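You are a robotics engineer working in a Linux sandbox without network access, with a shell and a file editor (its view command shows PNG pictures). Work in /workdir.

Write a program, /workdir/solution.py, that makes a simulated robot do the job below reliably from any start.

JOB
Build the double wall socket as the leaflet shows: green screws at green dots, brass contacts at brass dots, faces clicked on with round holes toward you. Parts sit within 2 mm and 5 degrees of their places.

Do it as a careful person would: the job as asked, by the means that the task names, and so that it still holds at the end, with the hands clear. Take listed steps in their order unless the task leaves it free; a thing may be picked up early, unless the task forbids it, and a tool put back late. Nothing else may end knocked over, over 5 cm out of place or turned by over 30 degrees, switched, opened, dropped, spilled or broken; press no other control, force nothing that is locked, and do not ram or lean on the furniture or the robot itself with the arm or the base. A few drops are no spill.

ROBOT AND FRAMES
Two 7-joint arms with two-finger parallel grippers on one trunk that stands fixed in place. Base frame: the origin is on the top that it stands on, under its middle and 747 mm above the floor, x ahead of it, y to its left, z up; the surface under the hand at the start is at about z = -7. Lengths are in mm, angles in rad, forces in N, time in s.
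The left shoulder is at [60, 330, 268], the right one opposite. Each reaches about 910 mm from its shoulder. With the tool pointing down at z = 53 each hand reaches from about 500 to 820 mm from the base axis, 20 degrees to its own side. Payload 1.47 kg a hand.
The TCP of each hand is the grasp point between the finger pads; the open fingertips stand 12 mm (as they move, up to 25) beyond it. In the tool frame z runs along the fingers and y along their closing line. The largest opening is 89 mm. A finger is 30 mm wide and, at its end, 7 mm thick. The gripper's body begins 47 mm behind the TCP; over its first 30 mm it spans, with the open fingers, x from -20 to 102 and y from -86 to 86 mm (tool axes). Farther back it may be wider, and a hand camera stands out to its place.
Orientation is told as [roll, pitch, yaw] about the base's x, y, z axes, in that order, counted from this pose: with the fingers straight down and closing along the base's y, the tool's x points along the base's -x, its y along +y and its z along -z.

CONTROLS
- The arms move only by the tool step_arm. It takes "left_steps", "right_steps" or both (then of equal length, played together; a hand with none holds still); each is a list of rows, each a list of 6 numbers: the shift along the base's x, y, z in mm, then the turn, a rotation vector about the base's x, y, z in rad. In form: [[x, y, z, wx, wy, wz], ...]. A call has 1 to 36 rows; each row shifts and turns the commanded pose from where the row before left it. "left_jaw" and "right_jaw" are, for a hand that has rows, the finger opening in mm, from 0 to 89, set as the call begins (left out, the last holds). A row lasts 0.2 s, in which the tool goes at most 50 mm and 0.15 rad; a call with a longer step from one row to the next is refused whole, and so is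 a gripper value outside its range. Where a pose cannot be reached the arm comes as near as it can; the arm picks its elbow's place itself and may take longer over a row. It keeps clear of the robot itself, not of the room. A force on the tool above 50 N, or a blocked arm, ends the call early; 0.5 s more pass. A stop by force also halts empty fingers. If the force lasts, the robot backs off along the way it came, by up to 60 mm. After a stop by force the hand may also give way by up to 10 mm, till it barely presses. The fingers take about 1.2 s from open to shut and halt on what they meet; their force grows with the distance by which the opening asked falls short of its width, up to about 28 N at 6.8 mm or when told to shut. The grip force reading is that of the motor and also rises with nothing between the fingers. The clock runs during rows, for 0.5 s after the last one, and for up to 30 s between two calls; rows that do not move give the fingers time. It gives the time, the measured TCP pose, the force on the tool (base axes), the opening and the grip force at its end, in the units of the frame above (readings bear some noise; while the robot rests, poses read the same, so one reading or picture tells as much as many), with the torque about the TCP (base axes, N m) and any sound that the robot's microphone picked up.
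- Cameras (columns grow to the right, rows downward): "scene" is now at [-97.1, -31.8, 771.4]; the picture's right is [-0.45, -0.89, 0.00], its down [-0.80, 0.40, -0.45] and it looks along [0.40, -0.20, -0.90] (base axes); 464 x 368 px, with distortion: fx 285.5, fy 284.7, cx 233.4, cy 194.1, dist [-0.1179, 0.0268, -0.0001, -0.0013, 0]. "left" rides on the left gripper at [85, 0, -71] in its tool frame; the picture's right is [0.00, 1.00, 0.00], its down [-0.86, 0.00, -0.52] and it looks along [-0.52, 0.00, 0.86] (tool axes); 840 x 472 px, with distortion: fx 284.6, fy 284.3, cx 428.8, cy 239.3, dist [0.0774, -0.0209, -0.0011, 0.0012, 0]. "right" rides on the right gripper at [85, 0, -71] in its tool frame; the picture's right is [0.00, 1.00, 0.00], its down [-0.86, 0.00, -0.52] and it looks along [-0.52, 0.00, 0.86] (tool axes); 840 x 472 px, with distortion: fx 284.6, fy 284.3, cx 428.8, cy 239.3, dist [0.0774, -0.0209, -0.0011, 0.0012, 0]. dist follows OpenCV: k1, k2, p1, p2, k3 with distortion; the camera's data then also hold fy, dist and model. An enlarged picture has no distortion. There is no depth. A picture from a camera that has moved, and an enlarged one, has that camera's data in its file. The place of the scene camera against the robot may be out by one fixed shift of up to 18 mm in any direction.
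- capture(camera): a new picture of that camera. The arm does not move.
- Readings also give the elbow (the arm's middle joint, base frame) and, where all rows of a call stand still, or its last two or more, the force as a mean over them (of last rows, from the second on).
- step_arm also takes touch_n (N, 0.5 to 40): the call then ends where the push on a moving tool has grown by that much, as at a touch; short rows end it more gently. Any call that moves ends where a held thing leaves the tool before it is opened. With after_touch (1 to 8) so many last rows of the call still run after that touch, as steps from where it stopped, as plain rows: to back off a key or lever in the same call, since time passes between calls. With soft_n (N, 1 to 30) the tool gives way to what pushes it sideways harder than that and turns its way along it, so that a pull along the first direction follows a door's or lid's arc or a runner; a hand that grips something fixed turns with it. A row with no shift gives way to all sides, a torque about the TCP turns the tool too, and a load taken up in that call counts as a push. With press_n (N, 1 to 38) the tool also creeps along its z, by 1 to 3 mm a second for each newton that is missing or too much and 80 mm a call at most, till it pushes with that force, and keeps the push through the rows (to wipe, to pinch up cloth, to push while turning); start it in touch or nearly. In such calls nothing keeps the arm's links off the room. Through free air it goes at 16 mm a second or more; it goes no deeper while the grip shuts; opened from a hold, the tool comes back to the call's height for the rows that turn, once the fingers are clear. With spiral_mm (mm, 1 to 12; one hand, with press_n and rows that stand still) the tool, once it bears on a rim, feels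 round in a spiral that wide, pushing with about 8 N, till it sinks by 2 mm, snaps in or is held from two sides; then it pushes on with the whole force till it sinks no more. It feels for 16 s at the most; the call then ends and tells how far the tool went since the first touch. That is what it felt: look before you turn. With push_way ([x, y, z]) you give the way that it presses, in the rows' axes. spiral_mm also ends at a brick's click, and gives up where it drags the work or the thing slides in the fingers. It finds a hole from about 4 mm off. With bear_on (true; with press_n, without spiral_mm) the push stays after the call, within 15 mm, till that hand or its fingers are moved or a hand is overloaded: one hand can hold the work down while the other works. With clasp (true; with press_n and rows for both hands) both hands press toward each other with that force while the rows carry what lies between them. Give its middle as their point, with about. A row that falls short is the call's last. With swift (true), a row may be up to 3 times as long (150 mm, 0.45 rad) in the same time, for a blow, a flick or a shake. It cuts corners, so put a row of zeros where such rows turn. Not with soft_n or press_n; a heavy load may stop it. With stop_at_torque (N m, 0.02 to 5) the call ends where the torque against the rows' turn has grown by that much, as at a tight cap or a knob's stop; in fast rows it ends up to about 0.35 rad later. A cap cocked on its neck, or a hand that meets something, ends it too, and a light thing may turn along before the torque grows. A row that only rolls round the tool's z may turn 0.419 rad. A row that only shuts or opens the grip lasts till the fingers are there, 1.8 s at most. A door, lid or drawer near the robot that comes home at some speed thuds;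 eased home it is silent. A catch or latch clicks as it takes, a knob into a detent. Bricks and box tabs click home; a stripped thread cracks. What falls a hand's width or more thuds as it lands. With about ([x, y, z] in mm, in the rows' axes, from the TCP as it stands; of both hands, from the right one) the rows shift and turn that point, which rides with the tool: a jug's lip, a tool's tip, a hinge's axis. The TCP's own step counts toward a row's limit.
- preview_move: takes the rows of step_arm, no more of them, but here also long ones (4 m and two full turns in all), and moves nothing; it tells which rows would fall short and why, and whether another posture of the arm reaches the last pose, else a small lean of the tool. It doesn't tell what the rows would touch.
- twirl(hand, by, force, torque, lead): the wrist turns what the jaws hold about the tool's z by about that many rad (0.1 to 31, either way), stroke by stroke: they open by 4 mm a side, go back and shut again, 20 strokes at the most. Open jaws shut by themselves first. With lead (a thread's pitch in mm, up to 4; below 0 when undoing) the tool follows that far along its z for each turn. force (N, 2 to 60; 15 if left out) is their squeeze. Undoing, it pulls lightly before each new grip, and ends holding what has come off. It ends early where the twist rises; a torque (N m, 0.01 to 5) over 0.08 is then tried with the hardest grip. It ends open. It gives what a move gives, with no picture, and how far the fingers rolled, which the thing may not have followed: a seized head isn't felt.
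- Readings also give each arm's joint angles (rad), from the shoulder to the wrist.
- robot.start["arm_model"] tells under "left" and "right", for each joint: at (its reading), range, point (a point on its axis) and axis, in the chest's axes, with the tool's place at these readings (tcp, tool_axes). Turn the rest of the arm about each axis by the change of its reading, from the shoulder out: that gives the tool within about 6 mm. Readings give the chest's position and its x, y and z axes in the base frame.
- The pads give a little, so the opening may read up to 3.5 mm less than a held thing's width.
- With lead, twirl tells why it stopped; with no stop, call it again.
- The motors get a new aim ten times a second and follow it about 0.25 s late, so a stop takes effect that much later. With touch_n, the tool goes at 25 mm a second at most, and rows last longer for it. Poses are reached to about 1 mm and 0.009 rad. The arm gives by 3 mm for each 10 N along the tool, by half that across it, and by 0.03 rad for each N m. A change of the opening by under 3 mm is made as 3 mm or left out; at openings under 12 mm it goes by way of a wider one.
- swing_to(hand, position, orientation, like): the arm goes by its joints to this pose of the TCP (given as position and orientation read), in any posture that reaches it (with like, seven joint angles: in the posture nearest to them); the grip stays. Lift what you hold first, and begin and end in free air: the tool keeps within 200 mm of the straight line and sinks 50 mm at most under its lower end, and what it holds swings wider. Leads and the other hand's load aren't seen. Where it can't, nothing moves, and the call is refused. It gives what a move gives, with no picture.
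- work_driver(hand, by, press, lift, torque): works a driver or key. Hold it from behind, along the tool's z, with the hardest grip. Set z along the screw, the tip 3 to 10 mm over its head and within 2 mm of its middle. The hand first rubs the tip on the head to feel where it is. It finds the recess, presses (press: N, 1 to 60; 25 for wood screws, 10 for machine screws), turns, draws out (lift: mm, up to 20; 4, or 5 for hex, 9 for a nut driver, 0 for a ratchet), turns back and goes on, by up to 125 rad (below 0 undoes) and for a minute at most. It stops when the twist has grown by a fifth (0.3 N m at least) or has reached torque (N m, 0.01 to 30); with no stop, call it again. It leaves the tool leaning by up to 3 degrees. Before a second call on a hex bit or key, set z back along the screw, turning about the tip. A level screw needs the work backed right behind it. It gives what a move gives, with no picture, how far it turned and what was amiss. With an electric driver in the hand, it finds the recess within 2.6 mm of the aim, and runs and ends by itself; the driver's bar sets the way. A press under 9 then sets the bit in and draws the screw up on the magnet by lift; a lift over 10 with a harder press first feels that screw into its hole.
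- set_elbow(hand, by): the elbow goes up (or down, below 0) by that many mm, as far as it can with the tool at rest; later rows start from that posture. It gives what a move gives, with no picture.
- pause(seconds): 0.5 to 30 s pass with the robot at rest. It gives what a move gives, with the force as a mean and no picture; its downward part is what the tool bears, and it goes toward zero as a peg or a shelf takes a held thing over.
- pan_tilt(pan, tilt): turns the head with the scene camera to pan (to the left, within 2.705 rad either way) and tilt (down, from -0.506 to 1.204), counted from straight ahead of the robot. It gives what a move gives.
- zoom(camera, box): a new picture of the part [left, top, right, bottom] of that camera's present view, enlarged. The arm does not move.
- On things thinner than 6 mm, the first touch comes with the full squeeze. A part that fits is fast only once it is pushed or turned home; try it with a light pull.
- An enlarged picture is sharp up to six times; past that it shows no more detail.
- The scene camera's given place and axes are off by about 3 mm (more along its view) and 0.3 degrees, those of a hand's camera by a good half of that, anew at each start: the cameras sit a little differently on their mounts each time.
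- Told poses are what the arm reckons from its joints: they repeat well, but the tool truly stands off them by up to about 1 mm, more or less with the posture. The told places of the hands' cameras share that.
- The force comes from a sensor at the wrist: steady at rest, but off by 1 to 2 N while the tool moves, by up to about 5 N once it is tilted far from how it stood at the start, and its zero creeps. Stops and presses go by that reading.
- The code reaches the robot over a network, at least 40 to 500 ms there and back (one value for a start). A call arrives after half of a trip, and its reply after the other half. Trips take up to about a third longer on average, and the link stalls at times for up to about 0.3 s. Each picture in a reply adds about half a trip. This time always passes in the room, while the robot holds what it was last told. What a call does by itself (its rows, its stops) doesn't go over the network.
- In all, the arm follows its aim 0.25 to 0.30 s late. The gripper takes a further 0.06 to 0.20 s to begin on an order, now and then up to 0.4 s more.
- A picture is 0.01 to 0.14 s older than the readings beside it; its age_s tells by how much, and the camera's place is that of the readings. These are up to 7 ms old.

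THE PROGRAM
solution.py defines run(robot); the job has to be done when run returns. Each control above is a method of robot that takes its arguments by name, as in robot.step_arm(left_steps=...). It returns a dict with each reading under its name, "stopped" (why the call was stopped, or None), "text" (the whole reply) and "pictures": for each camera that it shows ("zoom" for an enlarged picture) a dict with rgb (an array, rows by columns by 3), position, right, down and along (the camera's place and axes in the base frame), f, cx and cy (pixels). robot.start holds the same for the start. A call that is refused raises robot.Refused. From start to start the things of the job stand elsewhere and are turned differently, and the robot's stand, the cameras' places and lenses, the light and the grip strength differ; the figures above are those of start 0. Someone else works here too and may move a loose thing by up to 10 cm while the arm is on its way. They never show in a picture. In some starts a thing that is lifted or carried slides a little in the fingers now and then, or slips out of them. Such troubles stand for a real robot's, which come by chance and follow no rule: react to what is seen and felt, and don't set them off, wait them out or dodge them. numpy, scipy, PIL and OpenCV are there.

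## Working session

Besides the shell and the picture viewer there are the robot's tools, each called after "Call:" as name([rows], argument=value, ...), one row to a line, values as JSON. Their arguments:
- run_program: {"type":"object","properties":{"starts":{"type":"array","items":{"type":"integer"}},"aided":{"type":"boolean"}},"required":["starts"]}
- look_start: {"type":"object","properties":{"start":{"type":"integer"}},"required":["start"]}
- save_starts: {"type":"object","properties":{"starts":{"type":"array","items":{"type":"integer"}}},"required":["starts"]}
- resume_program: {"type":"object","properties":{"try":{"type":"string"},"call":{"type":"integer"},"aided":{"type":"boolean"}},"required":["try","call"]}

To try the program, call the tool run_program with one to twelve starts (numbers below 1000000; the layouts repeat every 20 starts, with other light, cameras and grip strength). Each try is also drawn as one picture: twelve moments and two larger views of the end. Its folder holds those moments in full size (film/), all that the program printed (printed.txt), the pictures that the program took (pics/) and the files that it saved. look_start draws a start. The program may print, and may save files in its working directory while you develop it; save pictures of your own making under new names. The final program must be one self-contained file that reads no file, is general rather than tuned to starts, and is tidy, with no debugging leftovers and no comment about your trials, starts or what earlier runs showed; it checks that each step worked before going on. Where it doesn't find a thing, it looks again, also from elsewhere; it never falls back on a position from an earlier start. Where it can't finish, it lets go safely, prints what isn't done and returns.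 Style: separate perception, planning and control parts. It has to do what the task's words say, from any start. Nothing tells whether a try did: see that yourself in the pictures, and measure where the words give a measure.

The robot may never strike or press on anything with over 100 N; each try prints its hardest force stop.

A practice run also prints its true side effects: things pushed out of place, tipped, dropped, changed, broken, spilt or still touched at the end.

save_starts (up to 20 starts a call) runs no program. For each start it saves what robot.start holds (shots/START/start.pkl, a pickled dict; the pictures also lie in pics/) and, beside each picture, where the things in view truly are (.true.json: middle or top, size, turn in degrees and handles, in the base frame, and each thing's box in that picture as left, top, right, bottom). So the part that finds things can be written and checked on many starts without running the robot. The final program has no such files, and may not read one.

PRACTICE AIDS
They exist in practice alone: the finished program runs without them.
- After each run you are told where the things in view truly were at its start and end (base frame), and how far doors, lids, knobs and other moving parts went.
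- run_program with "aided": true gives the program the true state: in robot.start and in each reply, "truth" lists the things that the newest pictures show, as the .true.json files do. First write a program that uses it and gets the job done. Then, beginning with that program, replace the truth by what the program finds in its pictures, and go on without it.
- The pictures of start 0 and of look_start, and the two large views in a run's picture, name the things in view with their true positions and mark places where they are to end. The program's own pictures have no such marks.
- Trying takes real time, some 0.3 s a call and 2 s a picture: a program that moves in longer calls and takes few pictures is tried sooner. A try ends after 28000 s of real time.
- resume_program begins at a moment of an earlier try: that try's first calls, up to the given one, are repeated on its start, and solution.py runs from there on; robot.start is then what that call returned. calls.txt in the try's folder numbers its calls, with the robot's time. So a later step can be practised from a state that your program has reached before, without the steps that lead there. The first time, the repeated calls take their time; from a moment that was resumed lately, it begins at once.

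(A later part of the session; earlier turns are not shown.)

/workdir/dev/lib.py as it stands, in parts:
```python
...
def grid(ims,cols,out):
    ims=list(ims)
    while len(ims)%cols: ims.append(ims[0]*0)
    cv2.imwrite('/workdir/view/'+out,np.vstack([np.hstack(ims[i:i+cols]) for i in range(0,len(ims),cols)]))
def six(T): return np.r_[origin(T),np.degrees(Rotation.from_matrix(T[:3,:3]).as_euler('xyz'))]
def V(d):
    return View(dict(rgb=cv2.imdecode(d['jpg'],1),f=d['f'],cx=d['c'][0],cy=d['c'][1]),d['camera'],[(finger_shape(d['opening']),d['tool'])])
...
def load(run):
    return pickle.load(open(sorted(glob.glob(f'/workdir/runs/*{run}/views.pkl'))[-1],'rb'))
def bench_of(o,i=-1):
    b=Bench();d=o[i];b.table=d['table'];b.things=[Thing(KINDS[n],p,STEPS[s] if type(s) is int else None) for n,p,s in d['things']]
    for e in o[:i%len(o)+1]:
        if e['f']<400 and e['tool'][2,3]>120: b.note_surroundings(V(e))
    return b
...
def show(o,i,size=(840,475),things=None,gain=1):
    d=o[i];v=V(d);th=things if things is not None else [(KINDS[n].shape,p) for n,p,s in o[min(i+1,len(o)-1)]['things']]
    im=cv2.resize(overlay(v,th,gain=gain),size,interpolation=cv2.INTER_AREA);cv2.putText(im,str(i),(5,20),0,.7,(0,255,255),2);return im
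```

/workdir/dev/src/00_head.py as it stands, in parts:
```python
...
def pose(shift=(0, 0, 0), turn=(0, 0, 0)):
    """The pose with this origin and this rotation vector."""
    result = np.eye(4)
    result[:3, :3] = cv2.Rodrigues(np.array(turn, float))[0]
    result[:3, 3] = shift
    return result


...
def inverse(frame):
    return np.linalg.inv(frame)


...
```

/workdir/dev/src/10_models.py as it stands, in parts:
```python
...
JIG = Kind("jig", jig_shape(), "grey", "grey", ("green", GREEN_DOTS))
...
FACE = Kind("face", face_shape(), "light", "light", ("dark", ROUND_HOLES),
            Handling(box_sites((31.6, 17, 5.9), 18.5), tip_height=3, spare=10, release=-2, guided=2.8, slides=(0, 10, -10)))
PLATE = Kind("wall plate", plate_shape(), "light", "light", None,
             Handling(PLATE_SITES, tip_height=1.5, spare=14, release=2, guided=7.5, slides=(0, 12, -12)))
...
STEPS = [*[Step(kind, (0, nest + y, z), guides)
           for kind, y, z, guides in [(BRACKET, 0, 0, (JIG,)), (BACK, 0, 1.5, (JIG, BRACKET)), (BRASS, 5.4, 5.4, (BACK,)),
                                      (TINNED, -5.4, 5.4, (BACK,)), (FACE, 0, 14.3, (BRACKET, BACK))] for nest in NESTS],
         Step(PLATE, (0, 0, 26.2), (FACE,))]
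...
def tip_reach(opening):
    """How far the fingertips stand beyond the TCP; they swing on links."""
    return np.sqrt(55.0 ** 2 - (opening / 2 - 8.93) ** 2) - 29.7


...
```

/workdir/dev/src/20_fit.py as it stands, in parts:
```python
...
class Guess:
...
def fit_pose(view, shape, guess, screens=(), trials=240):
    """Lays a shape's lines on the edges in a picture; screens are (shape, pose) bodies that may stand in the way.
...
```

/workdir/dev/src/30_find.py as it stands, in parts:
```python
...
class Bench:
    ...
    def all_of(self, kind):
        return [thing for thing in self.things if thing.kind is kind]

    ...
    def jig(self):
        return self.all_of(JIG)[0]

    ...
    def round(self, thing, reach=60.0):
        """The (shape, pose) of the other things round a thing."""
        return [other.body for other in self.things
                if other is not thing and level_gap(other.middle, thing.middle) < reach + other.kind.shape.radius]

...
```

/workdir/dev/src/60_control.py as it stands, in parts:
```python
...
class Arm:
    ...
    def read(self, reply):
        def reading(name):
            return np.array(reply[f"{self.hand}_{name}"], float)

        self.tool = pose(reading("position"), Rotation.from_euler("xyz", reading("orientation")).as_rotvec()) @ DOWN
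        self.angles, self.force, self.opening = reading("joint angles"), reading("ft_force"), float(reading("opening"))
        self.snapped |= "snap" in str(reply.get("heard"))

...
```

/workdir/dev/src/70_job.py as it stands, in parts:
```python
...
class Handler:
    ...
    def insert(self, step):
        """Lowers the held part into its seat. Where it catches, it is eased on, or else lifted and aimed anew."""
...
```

Call:
run_program(starts=[20,21,23,25,29,30,33,38])

```text
start 20: the program ran to its end; ended at 1012 s after 522 calls; force stops 0; side effects: none; picture: runs/018_start20/film.png
truly, at the start (base frame, mm): socket bracket middle [331.0, -28.0, 3.0], turned -36.0 degrees; socket back middle [435.0, 137.0, 1.0], turned -6.0 degrees; brass contact middle [217.0, -330.0, 8.0], turned -10.0 degrees; tinned contact middle [206.0, -389.0, 8.0], turned -10.0 degrees; socket bracket middle [264.0, 107.0, 3.0], turned -176.0 degrees; socket back middle [112.0, -144.0, 1.0], turned 61.0 degrees; brass contact middle [211.0, -359.0, 8.0], turned -10.0 degrees; tinned contact middle [200.0, -418.0, 8.0], turned -10.0 degrees; wall plate middle [201.0, -551.0, 16.0], turned 47.0 degrees; socket face middle [158.0, -493.0, 2.0], turned 157.0 degrees; socket face middle [447.0, 12.0, 2.0], turned 109.0 degrees; zinc bracket middle [143.0, -639.0, 3.0], turned -79.0 degrees; leaflet middle [588.0, -275.0, 126.0], turned -101.0 degrees; zinc bracket middle [222.0, -627.0, 3.0], turned 87.0 degrees; bare zinc bracket middle [305.0, -819.0, 3.0], turned -7.0 degrees; zinc bracket middle [329.0, -742.0, 3.0], turned 178.0 degrees
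truly, at the end (base frame, mm): socket bracket middle [279.0, -157.0, 15.0], turned -10.0 degrees; socket back middle [278.0, -157.0, 15.0], turned -10.0 degrees; socket back middle [269.0, -209.0, 15.0], turned -10.0 degrees; wall plate middle [273.0, -183.0, 34.0], turned -100.0 degrees; socket face middle [269.0, -209.0, 29.0], turned -10.0 degrees; socket face middle [278.0, -157.0, 29.0], turned -10.0 degrees; zinc bracket middle [143.0, -639.0, 3.0], turned -79.0 degrees; zinc bracket middle [222.0, -627.0, 3.0], turned 87.0 degrees; zinc bracket middle [329.0, -742.0, 3.0], turned 178.0 degrees; bare zinc bracket middle [305.0, -819.0, 3.0], turned -7.0 degrees; zinc bracket middle [340.0, -602.0, 3.0], turned 19.0 degrees
Setback: the left hand finds no way to a brass contact.
Setback: the left hand finds no way to a brass contact.
Setback: the right hand finds no way to a brass contact.
Setback: the left hand finds no way to a brass contact.
Setback: the left hand finds no way to a brass contact.
Setback: the left hand finds no way to a tinned contact.
Setback: the left hand finds no way to a tinned contact.
Setback: the right hand finds no way to a tinned contact.
Setback: the left hand finds no way to a tinned contact.
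The double wall socket is built.
calls 522 views 90 real 1053 cpu 42

start 21: the program ran to its end; ended at 942 s after 499 calls; force stops 0; side effects: none; picture: runs/018_start21/film.png
truly, at the start (base frame, mm): socket bracket middle [154.0, 151.0, 5.0], turned 34.0 degrees; socket back middle [422.0, -50.0, 3.0], turned 25.0 degrees; tinned contact middle [203.0, -181.0, 10.0], turned -4.0 degrees; socket bracket middle [219.0, 255.0, 5.0], turned 178.0 degrees; socket back middle [459.0, 371.0, 3.0], turned -78.0 degrees; tinned contact middle [201.0, -211.0, 10.0], turned -4.0 degrees; wall plate middle [307.0, -186.0, 16.0], turned -85.0 degrees; socket face middle [70.0, -225.0, 4.0], turned 151.0 degrees; socket face middle [440.0, 180.0, 4.0], turned 57.0 degrees; leaflet middle [589.0, 15.0, 128.0], turned -95.0 degrees; zinc bracket middle [365.0, -429.0, 5.0], turned 10.0 degrees
truly, at the end (base frame, mm): socket back middle [252.0, 57.0, 17.0], turned -5.0 degrees; socket bracket middle [248.0, 5.0, 17.0], turned -4.0 degrees; socket back middle [248.0, 5.0, 17.0], turned -4.0 degrees; wall plate middle [249.0, 31.0, 36.0], turned -95.0 degrees; socket face middle [248.0, 5.0, 31.0], turned -4.0 degrees; socket face middle [252.0, 57.0, 31.0], turned -5.0 degrees; zinc bracket middle [336.0, -678.0, 5.0], turned -10.0 degrees; zinc bracket middle [323.0, -852.0, 5.0], turned 170.0 degrees; bare zinc bracket middle [347.0, -598.0, 5.0], turned -1.0 degrees
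Setback: stopped in row 4 (left hand): the held thing left the tool; the commanded pose is now the measured one.
Setback: the right hand finds no way to a face.
Setback: a spot that seemed free is taken.
Setback: the wall plate sits 1.9 mm aside, 1.3 mm high and 1.7 degrees askew.
Setback: there is no way to take a wall plate.
Setback: a wall plate isn't found.
Setback: a wall plate isn't found.
Setback: a wall plate isn't found.
Stopped: a wall plate could not be built in. Not built in: wall plate.
calls 499 views 111 real 962 cpu 52

start 23: the program ran to its end; ended at 708 s after 468 calls; force stops 0; side effects: none; picture: runs/018_start23/film.png
truly, at the start (base frame, mm): socket bracket middle [275.0, 214.0, 9.0], turned 23.0 degrees; socket back middle [208.0, 402.0, 7.0], turned -105.0 degrees; brass contact middle [299.0, -109.0, 14.0], turned 12.0 degrees; tinned contact middle [311.0, -168.0, 14.0], turned 12.0 degrees; socket bracket middle [239.0, 324.0, 9.0], turned -168.0 degrees; socket back middle [161.0, 117.0, 7.0], turned -73.0 degrees; brass contact middle [305.0, -139.0, 14.0], turned 12.0 degrees; tinned contact middle [317.0, -198.0, 14.0], turned 12.0 degrees; wall plate middle [229.0, -414.0, 21.0], turned 49.0 degrees; socket face middle [141.0, -402.0, 8.0], turned -156.0 degrees; socket face middle [367.0, 458.0, 8.0], turned 92.0 degrees; leaflet middle [522.0, 183.0, 131.0], turned -97.0 degrees
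truly, at the end (base frame, mm): socket bracket middle [292.0, 74.0, 21.0], turned 12.0 degrees; socket back middle [302.0, 24.0, 20.0], turned 12.0 degrees; socket bracket middle [302.0, 22.0, 21.0], turned 12.0 degrees; socket back middle [291.0, 74.0, 20.0], turned 12.0 degrees; wall plate middle [380.0, -330.0, 1.0], turned -78.0 degrees; socket face middle [191.0, -140.0, 8.0], turned -124.0 degrees; socket face middle [291.0, 74.0, 34.0], turned 11.0 degrees
Setback: the right hand finds no way to a back.
Setback: a brass contact isn't found.
Setback: the left hand finds no way to a face.
Setback: the right hand finds no way to a face.
Setback: the left hand finds no way to a face.
Setback: the right hand finds no way to a face.
Stopped: a face could not be built in. Not built in: face, wall plate.
calls 468 views 157 real 824 cpu 78

start 25: the program ran to its end; ended at 872 s after 608 calls; force stops 0; side effects: none; picture: runs/018_start25/film.png
truly, at the start (base frame, mm): socket bracket middle [199.0, 177.0, 4.0], turned 43.0 degrees; socket back middle [382.0, 123.0, 1.0], turned -11.0 degrees; socket bracket middle [332.0, 313.0, 4.0], turned 149.0 degrees; socket back middle [455.0, -26.0, 1.0], turned -71.0 degrees; wall plate middle [388.0, -286.0, 5.0], turned -129.0 degrees; socket face middle [210.0, -299.0, 3.0], turned -119.0 degrees; socket face middle [504.0, 368.0, 3.0], turned 10.0 degrees; leaflet middle [596.0, 67.0, 126.0], turned -86.0 degrees; zinc bracket middle [474.0, -374.0, 4.0], turned 11.0 degrees; zinc bracket middle [354.0, -383.0, 4.0], turned 79.0 degrees
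truly, at the end (base frame, mm): socket bracket middle [267.0, 70.0, 16.0], turned 4.0 degrees; socket back middle [270.0, 17.0, 15.0], turned 4.0 degrees; brass contact middle [249.0, -113.0, 8.0], turned 4.0 degrees; tinned contact middle [253.0, -173.0, 8.0], turned 4.0 degrees; socket bracket middle [270.0, 17.0, 16.0], turned 4.0 degrees; socket back middle [266.0, 70.0, 15.0], turned 4.0 degrees; brass contact middle [251.0, -143.0, 8.0], turned 4.0 degrees; tinned contact middle [256.0, -203.0, 8.0], turned 4.0 degrees; wall plate middle [590.0, -280.0, -4.0], turned 139.0 degrees; socket face middle [210.0, -299.0, 3.0], turned -119.0 degrees; socket face middle [504.0, 368.0, 3.0], turned 10.0 degrees
Setback: a brass contact isn't found.
Setback: a brass contact isn't found.
Setback: a brass contact isn't found.
Setback: a brass contact isn't found.
Setback: a brass contact isn't found.
Stopped: a brass contact could not be built in. Not built in: brass contact, brass contact, tinned contact, tinned contact, face, face, wall plate.
calls 608 views 358 real 1109 cpu 225

start 29: the program ran to its end; ended at 333 s after 201 calls; force stops 0; side effects: none; picture: runs/018_start29/film.png
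truly, at the start (base frame, mm): socket bracket middle [176.0, 26.0, 5.0], turned 52.0 degrees; socket back middle [399.0, 102.0, 3.0], turned -14.0 degrees; brass contact middle [298.0, -181.0, 10.0], turned 10.0 degrees; tinned contact middle [308.0, -240.0, 10.0], turned 10.0 degrees; socket bracket middle [140.0, 207.0, 5.0], turned -158.0 degrees; socket back middle [429.0, -106.0, 3.0], turned 120.0 degrees; brass contact middle [303.0, -211.0, 10.0], turned 10.0 degrees; tinned contact middle [313.0, -270.0, 10.0], turned 10.0 degrees; wall plate middle [424.0, -174.0, 16.0], turned -123.0 degrees; socket face middle [263.0, -383.0, 4.0], turned -100.0 degrees; socket face middle [424.0, 2.0, 4.0], turned -19.0 degrees; zinc bracket middle [527.0, -440.0, 5.0], turned 24.0 degrees; zinc bracket middle [411.0, -476.0, 5.0], turned 92.0 degrees; zinc bracket middle [333.0, -495.0, 5.0], turned -74.0 degrees; zinc bracket middle [548.0, -527.0, 5.0], turned -162.0 degrees; leaflet middle [623.0, -47.0, 127.0], turned -85.0 degrees
truly, at the end (base frame, mm): socket bracket middle [295.0, 2.0, 17.0], turned 10.0 degrees; socket back middle [401.0, 103.0, 3.0], turned -13.0 degrees; brass contact middle [298.0, -181.0, 10.0], turned 10.0 degrees; tinned contact middle [308.0, -240.0, 10.0], turned 10.0 degrees; socket bracket middle [333.0, 134.0, 5.0], turned 93.0 degrees; socket back middle [429.0, -106.0, 3.0], turned 120.0 degrees; brass contact middle [303.0, -211.0, 10.0], turned 10.0 degrees; tinned contact middle [313.0, -270.0, 10.0], turned 10.0 degrees; wall plate middle [402.0, -37.0, 26.0], turned -42.0 degrees; socket face middle [263.0, -383.0, 4.0], turned -100.0 degrees; socket face middle [424.0, 3.0, 4.0], turned -21.0 degrees
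Setback: stopped in row 12 (right hand): the held thing left the tool; the commanded pose is now the measured one.
Setback: the right hand finds no way to a bracket.
Setback: the right hand finds no way to a bracket.
Setback: a bracket is no longer where it was.
Setback: there is no way to take a bracket.
Stopped: a bracket could not be built in. Not built in: bracket, back, back, brass contact, brass contact, tinned contact, tinned contact, face, face, wall plate.
calls 201 views 60 real 347 cpu 23

start 30: the program ran to its end; ended at 787 s after 481 calls; force stops 0; side effects: none; picture: runs/018_start30/film.png
truly, at the start (base frame, mm): socket bracket middle [289.0, 355.0, 6.0], turned 15.0 degrees; socket back middle [415.0, 334.0, 4.0], turned -38.0 degrees; brass contact middle [252.0, 29.0, 11.0], turned -5.0 degrees; tinned contact middle [246.0, -30.0, 11.0], turned -5.0 degrees; socket bracket middle [245.0, 461.0, 6.0], turned 173.0 degrees; socket back middle [327.0, 585.0, 4.0], turned 108.0 degrees; brass contact middle [249.0, 0.0, 11.0], turned -5.0 degrees; tinned contact middle [243.0, -60.0, 11.0], turned -5.0 degrees; wall plate middle [171.0, -188.0, 12.0], turned -130.0 degrees; socket face middle [350.0, -193.0, 5.0], turned 77.0 degrees; socket face middle [398.0, 545.0, 5.0], turned -117.0 degrees; leaflet middle [595.0, 104.0, 129.0], turned -95.0 degrees
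truly, at the end (base frame, mm): socket bracket middle [299.0, 206.0, 18.0], turned -5.0 degrees; socket back middle [298.0, 207.0, 18.0], turned -5.0 degrees; socket bracket middle [294.0, 155.0, 18.0], turned -5.0 degrees; socket back middle [294.0, 155.0, 18.0], turned -5.0 degrees; wall plate middle [296.0, 180.0, 37.0], turned 85.0 degrees; socket face middle [294.0, 155.0, 32.0], turned -5.0 degrees; socket face middle [298.0, 207.0, 32.0], turned -5.0 degrees; zinc bracket middle [225.0, -917.0, 6.0], turned -103.0 degrees; zinc bracket middle [355.0, -703.0, 6.0], turned 169.0 degrees; zinc bracket middle [358.0, -784.0, 6.0], turned -15.0 degrees
Setback: stopped in row 17 (left hand): the held thing left the tool; the commanded pose is now the measured one.
Setback: stopped in row 4 (left hand): the held thing left the tool; the commanded pose is now the measured one.
Setback: the fingers meet something over a wall plate.
Setback: the wall plate sits 1.0 mm aside, 1.5 mm high and 1.5 degrees askew.
Setback: there is no way to take a wall plate.
Setback: a wall plate isn't found.
Setback: a wall plate isn't found.
Stopped: a wall plate could not be built in. Not built in: wall plate.
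calls 481 views 117 real 850 cpu 51

start 33: the program ran to its end; ended at 661 s after 388 calls; force stops 0; side effects: none; picture: runs/018_start33/film.png
truly, at the start (base frame, mm): socket bracket middle [132.0, 43.0, 4.0], turned -9.0 degrees; socket back middle [418.0, -92.0, 2.0], turned -82.0 degrees; brass contact middle [199.0, -203.0, 9.0], turned -13.0 degrees; socket bracket middle [270.0, 119.0, 4.0], turned -160.0 degrees; socket back middle [410.0, -3.0, 2.0], turned 15.0 degrees; wall plate middle [248.0, -421.0, 15.0], turned -59.0 degrees; socket face middle [2.0, -169.0, 3.0], turned -129.0 degrees; socket face middle [437.0, 126.0, 3.0], turned -174.0 degrees; leaflet middle [577.0, -127.0, 126.0], turned -104.0 degrees; zinc bracket middle [334.0, -509.0, 4.0], turned 1.0 degrees; zinc bracket middle [214.0, -496.0, 4.0], turned 69.0 degrees
truly, at the end (base frame, mm): socket back middle [258.0, -85.0, 15.0], turned -13.0 degrees; socket back middle [269.0, -34.0, 15.0], turned -13.0 degrees; wall plate middle [264.0, -60.0, 35.0], turned -103.0 degrees; socket face middle [258.0, -85.0, 29.0], turned -13.0 degrees; socket face middle [269.0, -34.0, 29.0], turned -13.0 degrees; zinc bracket middle [237.0, -772.0, 4.0], turned -19.0 degrees; bare zinc bracket middle [261.0, -696.0, 4.0], turned -10.0 degrees; zinc bracket middle [289.0, -620.0, 4.0], turned 175.0 degrees; zinc bracket middle [135.0, -483.0, 4.0], turned -97.0 degrees; zinc bracket middle [214.0, -496.0, 4.0], turned 69.0 degrees; leaflet middle [401.0, -899.0, 126.0], turned -103.0 degrees
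Setback: a bracket is no longer where it was.
Setback: the left hand finds no way to a tinned contact.
The double wall socket is built.
calls 388 views 85 real 732 cpu 23

start 38: the program ran to its end; ended at 599 s after 389 calls; force stops 0; side effects: none; picture: runs/018_start38/film.png
truly, at the start (base frame, mm): socket bracket middle [250.0, 67.0, 8.0], turned -23.0 degrees; socket back middle [144.0, -42.0, 6.0], turned 165.0 degrees; brass contact middle [268.0, -220.0, 13.0], turned -4.0 degrees; tinned contact middle [263.0, -280.0, 13.0], turned -4.0 degrees; socket bracket middle [398.0, 176.0, 8.0], turned -152.0 degrees; socket back middle [143.0, 244.0, 6.0], turned 140.0 degrees; brass contact middle [265.0, -250.0, 13.0], turned -4.0 degrees; tinned contact middle [261.0, -310.0, 13.0], turned -4.0 degrees; wall plate middle [441.0, 26.0, 7.0], turned 174.0 degrees; socket face middle [335.0, -418.0, 7.0], turned 102.0 degrees; socket face middle [421.0, 295.0, 7.0], turned -44.0 degrees; leaflet middle [638.0, -101.0, 131.0], turned -96.0 degrees; zinc bracket middle [425.0, -527.0, 8.0], turned 10.0 degrees
truly, at the end (base frame, mm): socket bracket middle [312.0, -42.0, 20.0], turned -4.0 degrees; socket back middle [311.0, -42.0, 20.0], turned -4.0 degrees; brass contact middle [311.0, -37.0, 25.0], turned 176.0 degrees; socket bracket middle [307.0, -94.0, 20.0], turned -4.0 degrees; socket back middle [308.0, -93.0, 20.0], turned -4.0 degrees; tinned contact middle [275.0, -244.0, 19.0], turned -62.0 degrees; wall plate middle [349.0, 119.0, 1.0], turned 85.0 degrees; socket face middle [335.0, -418.0, 7.0], turned 102.0 degrees; socket face middle [421.0, 295.0, 7.0], turned -44.0 degrees; zinc bracket middle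 [224.0, -532.0, 8.0], turned -88.0 degrees
Setback: stopped in row 14 (left hand): the held thing left the tool; the commanded pose is now the measured one.
Setback: the right hand finds no way to a back.
Setback: stopped in row 5 (left hand): the held thing left the tool; the commanded pose is now the measured one.
Setback: stopped in row 12 (left hand): the held thing left the tool; the commanded pose is now the measured one.
Setback: a tinned contact is no longer where it was.
Setback: there is no way to take a tinned contact.
Setback: there is no way to take a tinned contact.
Setback: there is no way to take a tinned contact.
Stopped: a tinned contact could not be built in. Not built in: tinned contact, face, face, wall plate.
calls 389 views 128 real 648 cpu 46
```

```bash
cd /workdir/runs; cat > ../dev/lg.sh <<'E'
#!/bin/bash
# usage: lg.sh run pattern before after [n-th match]
grep -v "  fit \|looks \|swing\|settle\|>feel\|>measure\|>let_go\|<travel True\|>confirm\|>misfit" /workdir/runs/*$1/log.txt | grep -m${5:-1} -B$3 -A$4 "$2" | cut -c1-${W:-210}
E
chmod +x ../dev/lg.sh; grep -h PREVIEW 018_*/log.txt | sed 's/.*PREVIEW//; s/[0-9.]\+//g; s/row [, ]*//g' | sort | uniq -c; ../dev/lg.sh 018_start20 "!take" 5 0 3; ../dev/lg.sh 018_start23 "!take.*face" 5 0 2
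```

```text
      5  left hand would fall short: (: the arm would meet the other arm; short by  mm and  rad; no clear posture reaches the last pose from here)
      7  left hand would fall short: (: the arm would meet the other arm; short by  mm and  rad; no clear posture reaches the last pose from here; it does with the tool turned by [-, , -] rad about the base axes)
     18  left hand would fall short: (: the arm would meet the other arm; short by  mm and  rad; no clear posture reaches the last pose from here; it does with the tool turned by [-, , ] rad about the base axes)
      1  left hand would fall short: (: the arm would meet the robot's body; short by  mm and  rad; another posture of the arm reaches the last pose)
     14  left hand would fall short: (: the arm would meet the robot's body; short by  mm and  rad; no clear posture reaches the last pose from here)
     15  right hand would fall short: (: the arm would meet the other arm; short by  mm and  rad; no clear posture reaches the last pose from here; it does with the tool turned by [, , ] rad about the base axes)
      3  right hand would fall short: (: the arm would meet the other arm; short by  mm and  rad; no clear posture reaches the last pose from here; it does with the tool turned by [-, , ] rad about the base axes)
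      2  right hand would fall short: (: the arm would meet the robot's body; short by  mm and  rad; no clear posture reaches the last pose from here)
      9  right hand would fall short: (: the arm would meet the robot's body; short by  mm and  rad; no clear posture reaches the last pose from here; it does with the tool turned by [-, , -] rad about the base axes)
      9  right hand would fall short: (: the arm would meet the robot's body; short by  mm and  rad; no clear posture reaches the last pose from here; it does with the tool turned by [-, , ] rad about the base axes)
      7  right hand would fall short: (: the arm would meet the robot's body; short by  mm and  rad; no clear posture reaches the last pose from here; it does with the tool turned by [-, -, -] rad about the base axes)
 184  343.2 v53     PREVIEW left hand would fall short: row 10, 11, 12, 13, 14, 15 (row 10: the arm would meet the other arm; short by 19.0 mm and 0.209 rad; no clear posture reaches the last pose from here; it
 185  343.2 v53     PREVIEW left hand would fall short: row 4, 5, 6, 7, 8, 9, 10, 11, 12, 13, 14, 15, 16, 17 (row 4: the arm would meet the other arm; short by 12.0 mm and 0.297 rad; no clear posture reaches th
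 186  343.2 v53     PREVIEW left hand would fall short: row 27, 28, 29 (row 27: the arm would meet the other arm; short by 19.0 mm and 0.0 rad; no clear posture reaches the last pose from here; it does with the
 187  343.2 v53     PREVIEW left hand would fall short: row 17, 18 (row 17: the arm would meet the other arm; short by 19.0 mm and 0.0 rad; no clear posture reaches the last pose from here; it does with the too
 187  343.2 v53    <travel False 
 187  343.2 v53    !take the left hand finds no way to a brass contact
--
 192  350.3 v53     PREVIEW left hand would fall short: row 9, 10, 11, 12, 13, 14, 15 (row 9: the arm would meet the other arm; short by 12.0 mm and 0.14 rad; no clear posture reaches the last pose from here; i
 193  350.3 v53     PREVIEW left hand would fall short: row 25, 26, 27 (row 25: the arm would meet the other arm; short by 19.0 mm and 0.122 rad; no clear posture reaches the last pose from here; it does with t
 194  350.3 v53     PREVIEW left hand would fall short: row 28, 29, 30 (row 28: the arm would meet the other arm; short by 37.0 mm and 0.0 rad; no clear posture reaches the last pose from here; it does with the
 195  350.3 v53     PREVIEW left hand would fall short: row 17, 18 (row 17: the arm would meet the other arm; short by 20.0 mm and 0.0 rad; no clear posture reaches the last pose from here; it does with the too
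 195  350.3 v53    <travel False 
 195  350.3 v53    !take the left hand finds no way to a brass contact
--
 207  370.6 v53      PREVIEW right hand would fall short: row 29 (row 29: the arm would meet the robot's body; short by 9.0 mm and 0.0 rad; no clear posture reaches the last pose from here; it does with the too
 208  370.6 v53      PREVIEW right hand would fall short: row 29 (row 29: the arm would meet the robot's body; short by 9.0 mm and 0.0 rad; no clear posture reaches the last pose from here; it does with the too
 209  370.6 v53      PREVIEW right hand would fall short: row 23 (row 23: the arm would meet the robot's body; short by 8.0 mm and 0.0 rad; no clear posture reaches the last pose from here; it does with the too
 210  370.6 v53      PREVIEW right hand would fall short: row 23 (row 23: the arm would meet the robot's body; short by 11.0 mm and 0.0 rad; no clear posture reaches the last pose from here; it does with the to
 210  370.6 v53     <travel False 
 210  370.6 v53     !take the right hand finds no way to a brass contact
 425  623.1 v154     PREVIEW left hand would fall short: row 24 (row 24: the arm would meet the robot's body; short by 37.0 mm and 0.0 rad; no clear posture reaches the last pose from here)
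 426  623.1 v154     PREVIEW left hand would fall short: row 24 (row 24: the arm would meet the robot's body; short by 37.0 mm and 0.0 rad; no clear posture reaches the last pose from here)
 427  623.1 v154     PREVIEW left hand would fall short: row 31 (row 31: the arm would meet the robot's body; short by 37.0 mm and 0.0 rad; no clear posture reaches the last pose from here)
 428  623.1 v154     PREVIEW left hand would fall short: row 31 (row 31: the arm would meet the robot's body; short by 37.0 mm and 0.0 rad; no clear posture reaches the last pose from here)
 428  623.1 v154    <travel False 
 428  623.1 v154    !take the left hand finds no way to a face
--
 430  627.0 v154   >take right face@[142.07, -400.7, -2.89, 0.01, 0.03, -155.9] tool[146.14, -398.87, 26.03, -0.01, 35.0, 24.09] w34 o44 c-0.58 ->[190.0, -140.0, -2.57, 0.0, 0.0, -78.53]
 430  627.0 v154    >travel [120.0, 709.9, 370.0, 180.0, 0.0, 90.0]
 434  638.5 v154    >travel [179.38, -384.0, 78.03, -179.99, -35.0, -155.91]
 435  638.5 v154     PREVIEW right hand would fall short: row 18, 19, 24 (row 18: the arm would meet the robot's body; short by 6.0 mm and 0.035 rad; no clear posture reaches the last pose from here)
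 435  638.5 v154    <travel False 
 435  638.5 v154    !take the right hand finds no way to a face
```

```bash
cd /workdir/runs; for s in 20 21 30 33; do ../dev/lg.sh 018_start$s ">insert wall" 0 40 | grep -v "travel\|measure_work\|look_round" | head -24 | cut -c13-170; echo; done
```

```text
v86   >insert wall plate(0, 0, 26.2)
v87    <measure_grip [-0.58, 0.23, 26.58, -180.0, 0.03, 179.96] 
v87    <feel True tool [273.2, -183.1, 63.7, -0.0, -1.49, -10.43] off [ 0.16 -0.6  -0.02] F [ 0.1  0.6 -1. ] o 21.6
v87   >secure wall plate@[274.49, -183.11, 37.15, 0.0, -1.52, -10.39] wall plate(0, 0, 26.2)
v87    >press_on wall plate@[274.49, -183.11, 37.15, 0.0, -1.52, -10.39] 30
v87     <feel True tool [274.6, -182.9, 61.7, -0.0, -1.49, -10.43] off [0.26 0.2  0.  ] F [-0.1  0.3 -0.8] o 0.0
v87        p [274.9, -182.7, 61.6] [-0.5, -0.2, 1.3]
v87        p [275.1, -182.7, 61.6] [0.0, -1.8, 5.6]
v87        p [275.1, -182.7, 61.5] [-0.7, -2.4, 8.6]
v87        p [275.0, -182.8, 61.6] [-1.7, -0.7, 10.6]
v87        p [275.0, -182.8, 61.6] [-2.6, -1.1, 13.6]
v87        p [275.1, -182.8, 61.5] [-4.2, -0.4, 18.2]
v87        p [275.1, -182.8, 61.5] [-2.6, -3.2, 20.4]
v87        p [275.1, -182.9, 61.5] [-3.1, -1.5, 22.2]
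v87        p [275.1, -182.9, 61.5] [-1.0, -1.5, 23.6]
v87        p [275.2, -182.9, 61.4] [-2.7, -3.5, 29.0]
v88    <misfit the wall plate sits 2.0 mm aside, -1.4 mm high and 2.3 degrees askew wall plate rel [-0.56, -1.92, -1.38, 1.3, 1.88, 0.54]
v88    >press_on wall plate@[273.56, -183.76, 30.81, -0.07, -0.04, -10.02] 10
v88     <feel True tool [273.7, -183.8, 61.7, -0.0, -1.49, -10.43] off [ 0.16 -0.    0.  ] F [-0.3  0.4 -1.2] o 0.0
v88        p [274.1, -183.6, 61.6] [-0.6, 0.1, 1.1]
v88        p [274.4, -183.2, 61.6] [-2.3, 0.9, 5.7]
v89    <misfit None wall plate rel [-0.49, -0.46, -2.23, 1.95, 2.1, 0.72]
v89  >free_hand

v77   >insert wall plate(0, 0, 26.2)
v78    <measure_grip [-0.13, -0.3, 26.07, -179.98, 0.04, 179.97] 
v78    <feel True tool [250.3, 31.1, 65.6, 0.11, 0.29, -4.47] off [ 0.   -0.12  0.  ] F [0.  1.3 1. ] o 21.6
v78   >secure wall plate@[250.28, 30.86, 39.53, 0.13, 0.24, -4.44] wall plate(0, 0, 26.2)
v78    >press_on wall plate@[250.28, 30.86, 39.53, 0.13, 0.24, -4.44] 30
v78     <feel True tool [250.4, 31.0, 63.7, 0.23, 0.29, -4.47] off [0.1  0.18 0.  ] F [-0.2  1.1  0.9] o 0.0
v78        p [250.6, 30.6, 63.6] [-0.4, 1.1, 2.6]
v78        p [250.7, 30.5, 63.5] [-1.1, 2.2, 5.6]
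v78        p [250.7, 30.5, 63.5] [-0.7, 2.5, 9.3]
v78        p [250.5, 30.4, 63.5] [-1.2, 3.5, 11.7]
v78        p [250.5, 30.4, 63.5] [-2.2, 2.5, 13.6]
v78        p [250.5, 30.4, 63.5] [-1.2, 4.5, 18.0]
v78        p [250.5, 30.5, 63.5] [-2.1, 3.6, 19.8]
v78        p [250.5, 30.4, 63.5] [-0.7, 4.5, 21.8]
v78        p [250.5, 30.5, 63.5] [-1.4, 3.5, 23.4]
v78        p [250.6, 30.5, 63.4] [-2.6, 5.3, 28.3]
v79    <misfit the wall plate sits 0.8 mm aside, 1.5 mm high and 0.8 degrees askew wall plate rel [-0.63, 0.55, 1.46, -0.03, -0.79, -0.2]
v79    >press_on wall plate@[249.29, 31.37, 33.06, -0.0, 0.13, -4.6] 10
v79     <feel True tool [249.6, 31.8, 63.5, 0.11, 0.29, -4.53] off [0.3  0.47 0.  ] F [0.3 1.1 1.2] o 0.0
v79        p [249.8, 31.5, 63.5] [-0.1, 1.1, 2.8]
v79        p [249.9, 31.4, 63.4] [-0.8, 2.3, 5.8]
v79        p [249.9, 30.9, 63.5] [-0.5, 2.5, 9.5]
v80    <misfit the wall plate sits 1.9 mm aside, 1.3 mm high and 1.7 degrees askew wall plate rel [-0.81, 1.76, 1.26, -1.4, 0.8, -0.44]
v80    !secure the wall plate sits 1.9 mm aside, 1.3 mm high and 1.7 degrees askew

v90   >insert wall plate(0, 0, 26.2)
v91    <measure_grip [12.23, -0.02, 26.9, 179.83, -0.7, 0.01] 
v91    <feel True tool [281.9, 182.0, 66.3, 0.0, 0.46, 174.98] off [-0.29 -0.07 -0.01] F [ 0.1 -0.3  0.7] o 21.6
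v91   >secure wall plate@[294.3, 180.93, 39.5, -0.17, 0.24, -5.03] wall plate(0, 0, 26.2)
v91    >press_on wall plate@[294.3, 180.93, 39.5, -0.17, 0.24, -5.03] 30
v91     <feel True tool [294.3, 181.2, 64.6, -0.11, 0.46, 174.98] off [0.01 0.23 0.  ] F [0.2 0.2 0.6] o 0.0
v91        p [294.3, 181.2, 64.5] [-0.2, -0.5, 2.3]
v91        p [294.4, 181.3, 64.5] [-0.4, -1.4, 4.4]
v91        p [294.5, 181.6, 64.4] [-1.3, -1.5, 7.1]
v91        p [294.5, 181.6, 64.4] [-0.4, -1.7, 8.5]
v91        p [294.6, 181.7, 64.4] [-0.9, -2.6, 10.3]
v91        p [294.6, 181.6, 64.4] [-0.4, -1.9, 12.6]
v91        p [294.6, 181.6, 64.3] [-0.8, -2.8, 14.4]
v91        p [294.6, 181.6, 64.3] [-1.3, -1.8, 15.4]
v91        p [294.6, 181.6, 64.3] [-0.4, -1.8, 16.5]
v91        p [294.7, 181.6, 64.3] [-1.2, -3.6, 20.1]
v91        p [294.7, 181.5, 64.3] [-1.8, -2.9, 21.3]
v91        p [294.7, 181.5, 64.3] [-0.8, -2.9, 22.4]
v91        p [294.7, 181.4, 64.3] [-0.5, -2.1, 24.6]
v91        p [294.7, 181.4, 64.3] [-0.7, -3.0, 26.4]
v92    <misfit the wall plate sits 0.9 mm aside, 2.3 mm high and 0.7 degrees askew wall plate rel [-0.07, -0.95, 2.31, -0.47, 0.52, 0.11]
v92    >press_on wall plate@[295.04, 179.47, 33.99, -0.11, 0.25, -5.12] 10
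v92     <feel True tool [295.0, 180.0, 64.4, 0.0, 0.4, 174.98] off [-0.09  0.53  0.  ] F [ 0.1 -0.2  0.8] o 0.0
v92        p [295.1, 180.2, 64.3] [0.1, -0.2, 2.5]

v82   >insert wall plate(0, 0, 26.2)
v83    <measure_grip [0.68, -0.49, 26.95, 179.97, 0.02, 179.93] 
v83    <feel True tool [264.5, -58.5, 64.6, 0.29, -1.72, -13.69] off [-0.19  0.34  0.02] F [ 0.8 -1.   0.2] o 21.7
v83   >secure wall plate@[264.55, -58.87, 37.64, 0.25, -1.74, -13.62] wall plate(0, 0, 26.2)
v83    >press_on wall plate@[264.55, -58.87, 37.64, 0.25, -1.74, -13.62] 30
v83     <feel True tool [264.7, -58.8, 62.5, 0.29, -1.72, -13.69] off [0.31 0.04 0.  ] F [ 0.2 -0.5  0.3] o 0.0
v83        p [264.8, -58.7, 62.4] [0.1, -0.7, 2.4]
v83        p [264.9, -58.5, 62.4] [-1.0, -2.1, 5.2]
v83        p [265.0, -58.5, 62.3] [-1.0, -2.5, 9.6]
v83        p [265.0, -58.4, 62.3] [-2.0, -3.4, 12.2]
v83        p [265.0, -58.4, 62.3] [0.2, -3.8, 13.6]
v83        p [265.1, -58.4, 62.2] [-1.6, -2.2, 15.2]
v83        p [265.2, -58.3, 62.1] [-2.8, -3.9, 20.2]
v83        p [265.1, -58.3, 62.2] [-0.6, -4.6, 21.7]
v83        p [265.1, -58.4, 62.1] [-2.6, -2.8, 23.2]
v83        p [265.1, -58.5, 62.1] [-2.4, -1.9, 24.6]
v83        p [265.2, -58.5, 62.1] [-1.5, -5.1, 29.5]
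v84    <misfit None wall plate rel [0.14, -1.12, 1.02, 0.0, -0.37, 0.38]
v84  >free_hand
```

```bash
cd /workdir/dev; cat > /tmp/t4.py <<'E'
import sys; sys.path.insert(0,'/workdir/dev')
from lib import *
ims=[]
for s,i in((20,87),(20,88),(21,79),(30,92)):
    o=load(f'018_start{s}');b=bench_of(o[i:i+1]);j=b.jig.pose;print(six(j))
    ims.append(show(o,i,things=[(JIG.shape,j),(PLATE.shape,j@pose(STEPS[-1].seat))]+[t.body for t in b.all_of(FACE)]))
grid(ims,2,'a.png')
E
python3 /tmp/t4.py; grep -A22 ">misfit wall" ../runs/018_start30/log.txt | head -18 | cut -c13-170;  grep -A22 ">measure_grip . wall" ../runs/018_start20/log.txt | tail -23 | head -10| cut -c13-170
```

```text
[ 274.08 -183.02    4.04   -0.26    0.19  -10.42]
[ 275.05 -183.11    5.43   -0.08   -1.72  -10.43]
[249.54  30.79   5.91   0.18   0.45  -4.28]
[295.35 180.57   6.72  -0.14  -0.17  -5.19]
v91    >misfit wall plate@[294.3, 180.93, 39.5, -0.17, 0.24, -5.03] wall plate(0, 0, 26.2)
v92     >measure_work .
v92        fit jig fit[295.36, 180.57, 5.59, 0.34, -0.25, -5.23] s0.61 n208 d [ 0.   0.  -1.1  0.5 -0.1 -0. ]
v92        fit jig fit[295.35, 180.57, 5.49, 0.35, -0.27, -5.23] s0.61 n208 d [-0.  -0.  -0.1  0.  -0.   0. ]
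v92        fit bracket fit[298.68, 205.82, 5.74, 0.36, -0.5, -5.32] s0.00 n0 d [-0.  0.  0.  0.  0. -0.]
v92        fit back fit[298.19, 206.33, 7.27, 0.42, -0.54, -5.18] s0.00 n0 d [ 0.  0. -0. -0.  0.  0.]
v92        fit face fit[292.21, 154.01, 19.68, 0.36, -0.29, -4.94] s0.33 n259 d [-0.2 -0.8  0.   0.   0.   0.1]
v92        fit brass contact fit[298.5, 211.67, 11.09, 0.36, -0.32, -5.19] s0.00 n0 d [ 0.  0. -0.  0.  0.  0.]
v92        fit brass contact fit[291.77, 149.65, 10.7, 0.35, -0.29, -5.23] s0.00 n0 d [ 0.  0.  0.  0.  0. -0.]
v92        fit brass contact fit[296.96, 201.42, 11.02, 0.36, -0.3, -5.19] s0.00 n0 d [-0.  0.  0. -0.  0.  0.]
v92        fit face fit[296.51, 206.61, 20.07, 0.38, -0.35, -5.3] s0.56 n255 d [-0.9  0.1  0.   0.   0.   0. ]
v92        fit bracket fit[293.68, 154.12, 5.43, 0.3, -0.51, -5.35] s0.00 n0 d [0. 0. 0. 0. 0. 0.]
v92        fit back fit[292.4, 155.27, 6.95, 0.28, -0.52, -5.14] s0.00 n0 d [ 0.  0.  0.  0.  0. -0.]
v92        fit brass contact fit[292.52, 160.43, 10.76, 0.34, -0.3, -5.2] s0.00 n0 d [ 0.  0.  0.  0.  0. -0.]
v92     <measure_work None jig [295.35, 180.57, 5.49, 0.35, -0.27, -5.23] brac[1.01, -0.54] brac[0.75, -0.49] back[0.49, -0.07] back[-0.62, 0.55] bras[0.32, -
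v92       fit wall plate fit[294.76, 180.16, 31.71, 0.4, -0.27, -5.22] s0.53 n291 d [ 0.4 -0.4  0.   0.   0.  -0.1]
v92       fit wall plate fit[295.04, 179.47, 33.99, -0.11, 0.25, -5.12] s0.83 n320 d [ 0.7 -1.1 -0.7 -0.5  0.5  0. ]
v92    <misfit the wall plate sits 0.9 mm aside, 2.3 mm high and 0.7 degrees askew wall plate rel [-0.07, -0.95, 2.31, -0.47, 0.52, 0.11]
v87    >measure_grip . wall plate@[274.51, -182.56, 43.86, -0.11, 0.52, -10.49] [-0.26, 0.0, 26.84, 180.0, 0.0, 180.0]
v87       fit wall plate fit[274.87, -182.39, 44.12, -0.11, 0.49, -10.44] s0.77 n272 d [ 0.3  0.2  0.3  0.  -0.   0. ]
v87       fit wall plate fit[274.86, -182.37, 44.35, -0.12, 0.29, -10.44] s0.82 n272 d [ 0.3  0.2  0.5 -0.  -0.2  0. ]
v87    <measure_grip [-0.58, 0.23, 26.58, -180.0, 0.03, 179.96] 
v87    >measure_work .
v87       fit jig fit[275.06, -183.11, 5.3, -0.09, -1.68, -10.43] s0.60 n258 d [ 1.   0.1  1.3  0.2 -1.9 -0. ]
v87       fit jig fit[275.05, -183.11, 5.43, -0.08, -1.72, -10.43] s0.62 n251 d [-0.   0.   0.1  0.  -0.   0. ]
v87       fit back fit[280.23, -156.89, 7.07, -0.02, -1.97, -9.95] s0.00 n0 d [ 0.  0.  0. -0.  0.  0.]
v87       fit face fit[279.52, -157.26, 19.75, -0.09, -1.83, -10.28] s0.55 n121 d [-0.3 -0.5 -0.  -0.   0.  -0.4]
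v87       fit bracket fit[271.34, -209.05, 5.55, -0.1, -1.9, -10.5] s0.00 n0 d [ 0.8 -0.  -0.  -0.   0.  -0. ]
```

View /workdir/view/a.png

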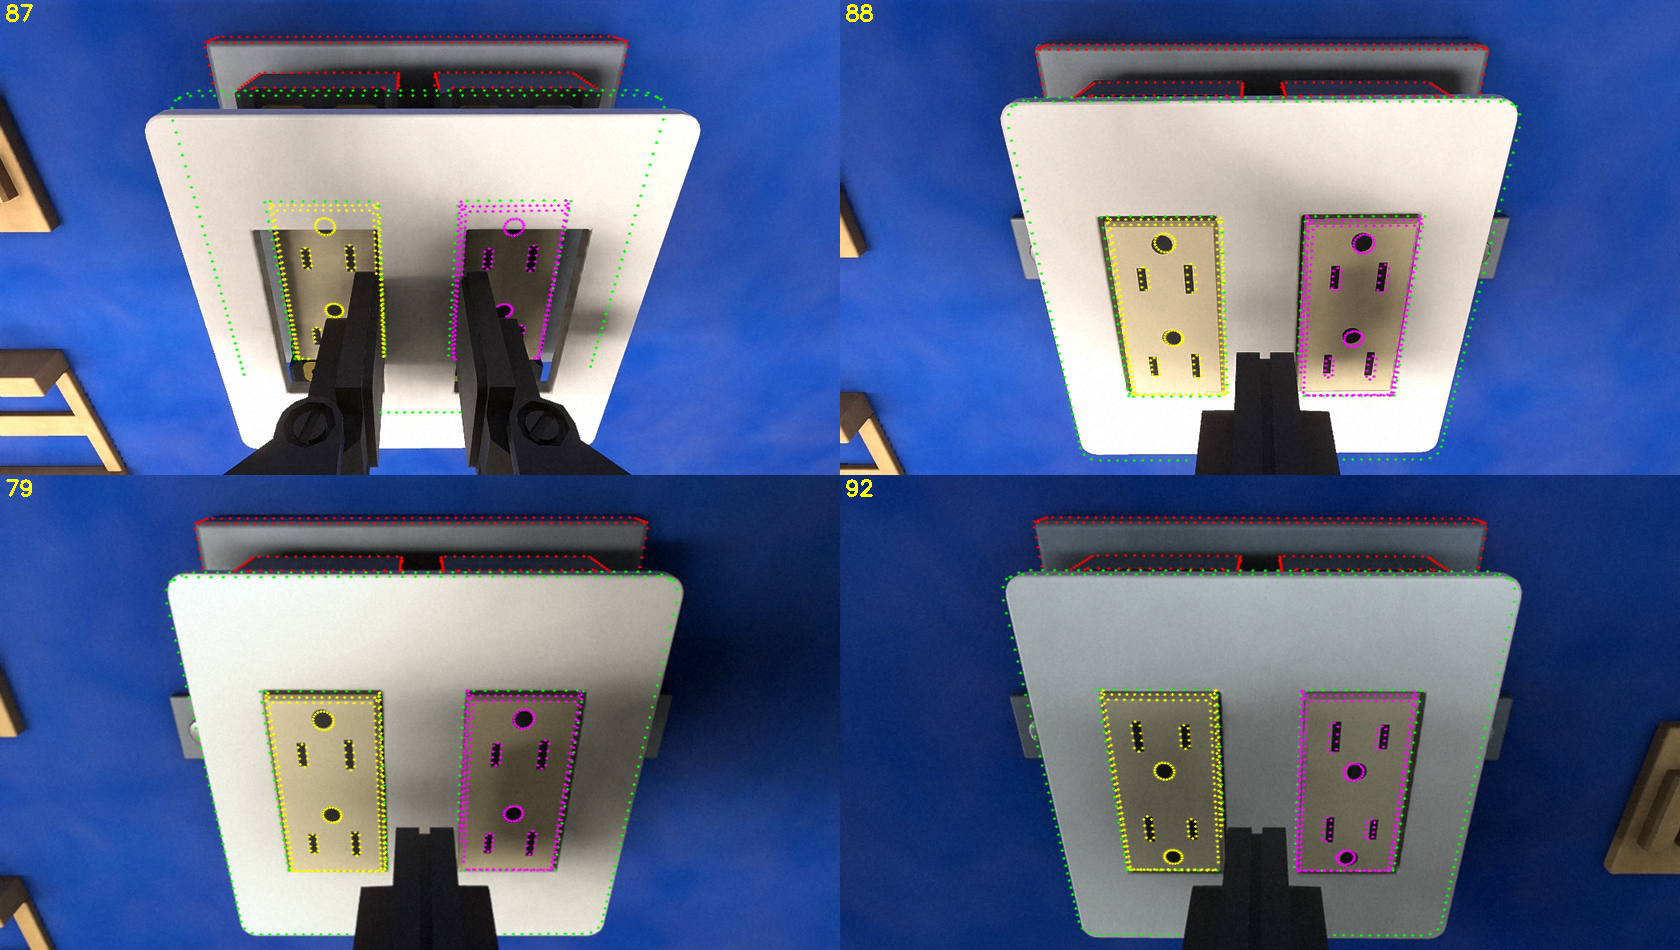

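```bash
cd /workdir/dev; cat > /tmp/t5.py <<'E'
import sys,re; sys.path.insert(0,'/workdir/dev')
from lib import *
C=[]
for run in sorted(glob.glob('/workdir/runs/01[78]*')):
    L=open(run+'/log.txt').read().split('\n');o=None;out=[]
    for i,l in enumerate(L):
        if '<calibrate' in l: C.append(eval(re.search(r'\[.*\]',l)[0]))
        if '>take' in l: hand=l.split('>take ')[1][0]
        if 'HEARD' in l and 'snap' in l:
            z=eval(re.search(r'\[.*?\]',L[i+1])[0])[2]
            m=next(x for x in L[i:] if '<measure_work' in x);n=int(re.search(r'v(\d+)',m)[1])
            o=o or pickle.load(open(run+'/views.pkl','rb'));v=V(o[n]);b=bench_of(o[min(n+1,len(o)-1):][:1])
            j=fit_pose(v,JIG.shape,Guess(b.jig.pose,(1,1,2,.002,.002,.01)),b.round(b.jig))
            f=[t for t in b.all_of(FACE) if t.step];f=max(f,key=lambda t:STEPS.index(t.step)) if f else None
            if f is None: continue
            g=fit_pose(v,FACE.shape,Guess(f.pose,(1,1,2,.002,.002,.01)),b.round(f))
            out.append(f"{hand} face-jig {(inverse(j.pose)@g.pose)[2,3]:.2f} touch-face {z-tip_reach(14)-18.46-g.pose[2,3]:.2f}")
    print(run[-11:],out)
C=np.array(C);print(C.mean(0),C.std(0),len(C))
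E
python3 /tmp/t5.py; cat fing.py | head -40
```

```text
017_start10 []
017_start12 []
017_start19 []
/017_start3 []
/017_start7 []
/017_start8 []
018_start20 ['r face-jig 14.65 touch-face 0.68', 'r face-jig 14.55 touch-face 0.76']
018_start21 ['l face-jig 14.63 touch-face 0.67', 'l face-jig 14.81 touch-face -0.03']
018_start23 ['l face-jig 14.54 touch-face 0.33']
018_start25 []
018_start29 []
018_start30 ['l face-jig 14.59 touch-face 0.71', 'l face-jig 14.62 touch-face 0.59']
018_start33 ['r face-jig 14.75 touch-face 0.41', 'r face-jig 14.66 touch-face 0.21']
018_start38 []
[-0.49 -0.16  1.11  0.02  0.05 -0.04] [0.97 1.02 1.8  0.03 0.06 0.09] 28
from dims import *
from base import fix,toolR
def tip(o): return -29.7+np.sqrt(55**2-(o/2-8.93)**2)
def rr(hx,z0,z1,r):
    k=r*.293
    return [(s*x,z) for s in(1,-1) for x,z in [(hx-r,z0),(hx-k,z0+k),(hx,z0+r),(hx,z1-r),(hx-k,z1-k),(hx-r,z1)]]
def fingers(p,o):
    s=[prism(rr(p.pw,-p.pl,-p.pi,p.pr),1,(p.y0,p.y1)),prism(rr(p.bw,-p.bl,0,p.br),1,(p.y1,p.y2)),block(p.sw,(p.y2,p.y3),(-45,-p.sz))]
    return Shape(mirrored([a+[0,o/2,tip(o)] for a in s],1),spacing=1.2)
P=dict(pw=14.8,pl=36,pi=1.2,pr=2,y0=.2,y1=2.4,bw=14.8,bl=36,br=2,y2=7.3,sw=7.5,y3=13,sz=13)
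x=np.array([0.629,-0.957,-1.804,0.002,0,-0.001])
D=[d for f in('009','010') for d in pickle.load(open(f'../runs/{f}_start8/asm.pkl','rb')) if d['name']=='fing' or 'above' in d['name']]
G=[]
for d in D:
    T=np.eye(4);T[:3,:3]=toolR(d['o']);T[:3,3]=d['p']
    cam=inverse(T)@camera_pose(fix(d['pic'],x));G.append([View(d['pic'],cam),d['open']])
print(six(G[0][0].camera),np.std([six(g[0].camera) for g in G],0))
keys=list(P);P0=dict(P);X=np.eye(4)
for it,wid in enumerate([.8,.6,.4,.3,.2,.15,.13,.13]):
    n=len(keys);A=np.diag(np.r_[np.ones(n)*1.,[1,1,1,1e6,1e6,1e6]]);b=A@np.r_[[P0[k]-P[k] for k in keys],np.zeros(6)];sup=[]
    for v,o in G:
        sh=fingers(NS(**P),o);pts=sh.edges[0];dP=[]
        for k in keys:
            q=fingers(NS(**{**P,k:P[k]+.004}),o).edges[0];dd,i=cKDTree(q).query(pts);dP.append(np.where(dd[:,None]<.02,(q[i]-pts)/.004,0))
        sc=EdgeScan(v,sh,X,(),3,5000);aim,w=[a[0] for a in sc.match(np.zeros((1,6)),wid)];sup.append(w.mean())
        J=np.c_[np.stack([((v.project(apply(X,(pts+.01*d)[sc.chosen]))-sc.pixels)*sc.normals).sum(1)/.01 for d in dP],1),sc.jacobian]
        A+=J.T@(w[:,None]*J);b+=J.T@(w*aim)
    d=np.linalg.solve(A,b)
    for k,e in zip(keys,d):P[k]+=e
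    X=X@pose(d[n:n+3],d[n+3:])
    if it in(3,7):print({k:round(float(v),2) for k,v in P.items()},six(X),np.array(sup))
for v,o in G:
    f=fit_pose([v],fingers(NS(**P),o),pose([2,-1,2]),[2,2,2,.003,.003,.003]);print(o,six(f.pose),round(f.support,2))
grid([overlay(G[i][0],[(fingers(NS(**P),G[i][1]),X)],gain=2.5)[:470] for i in (1,3)],2,'b.png')
```

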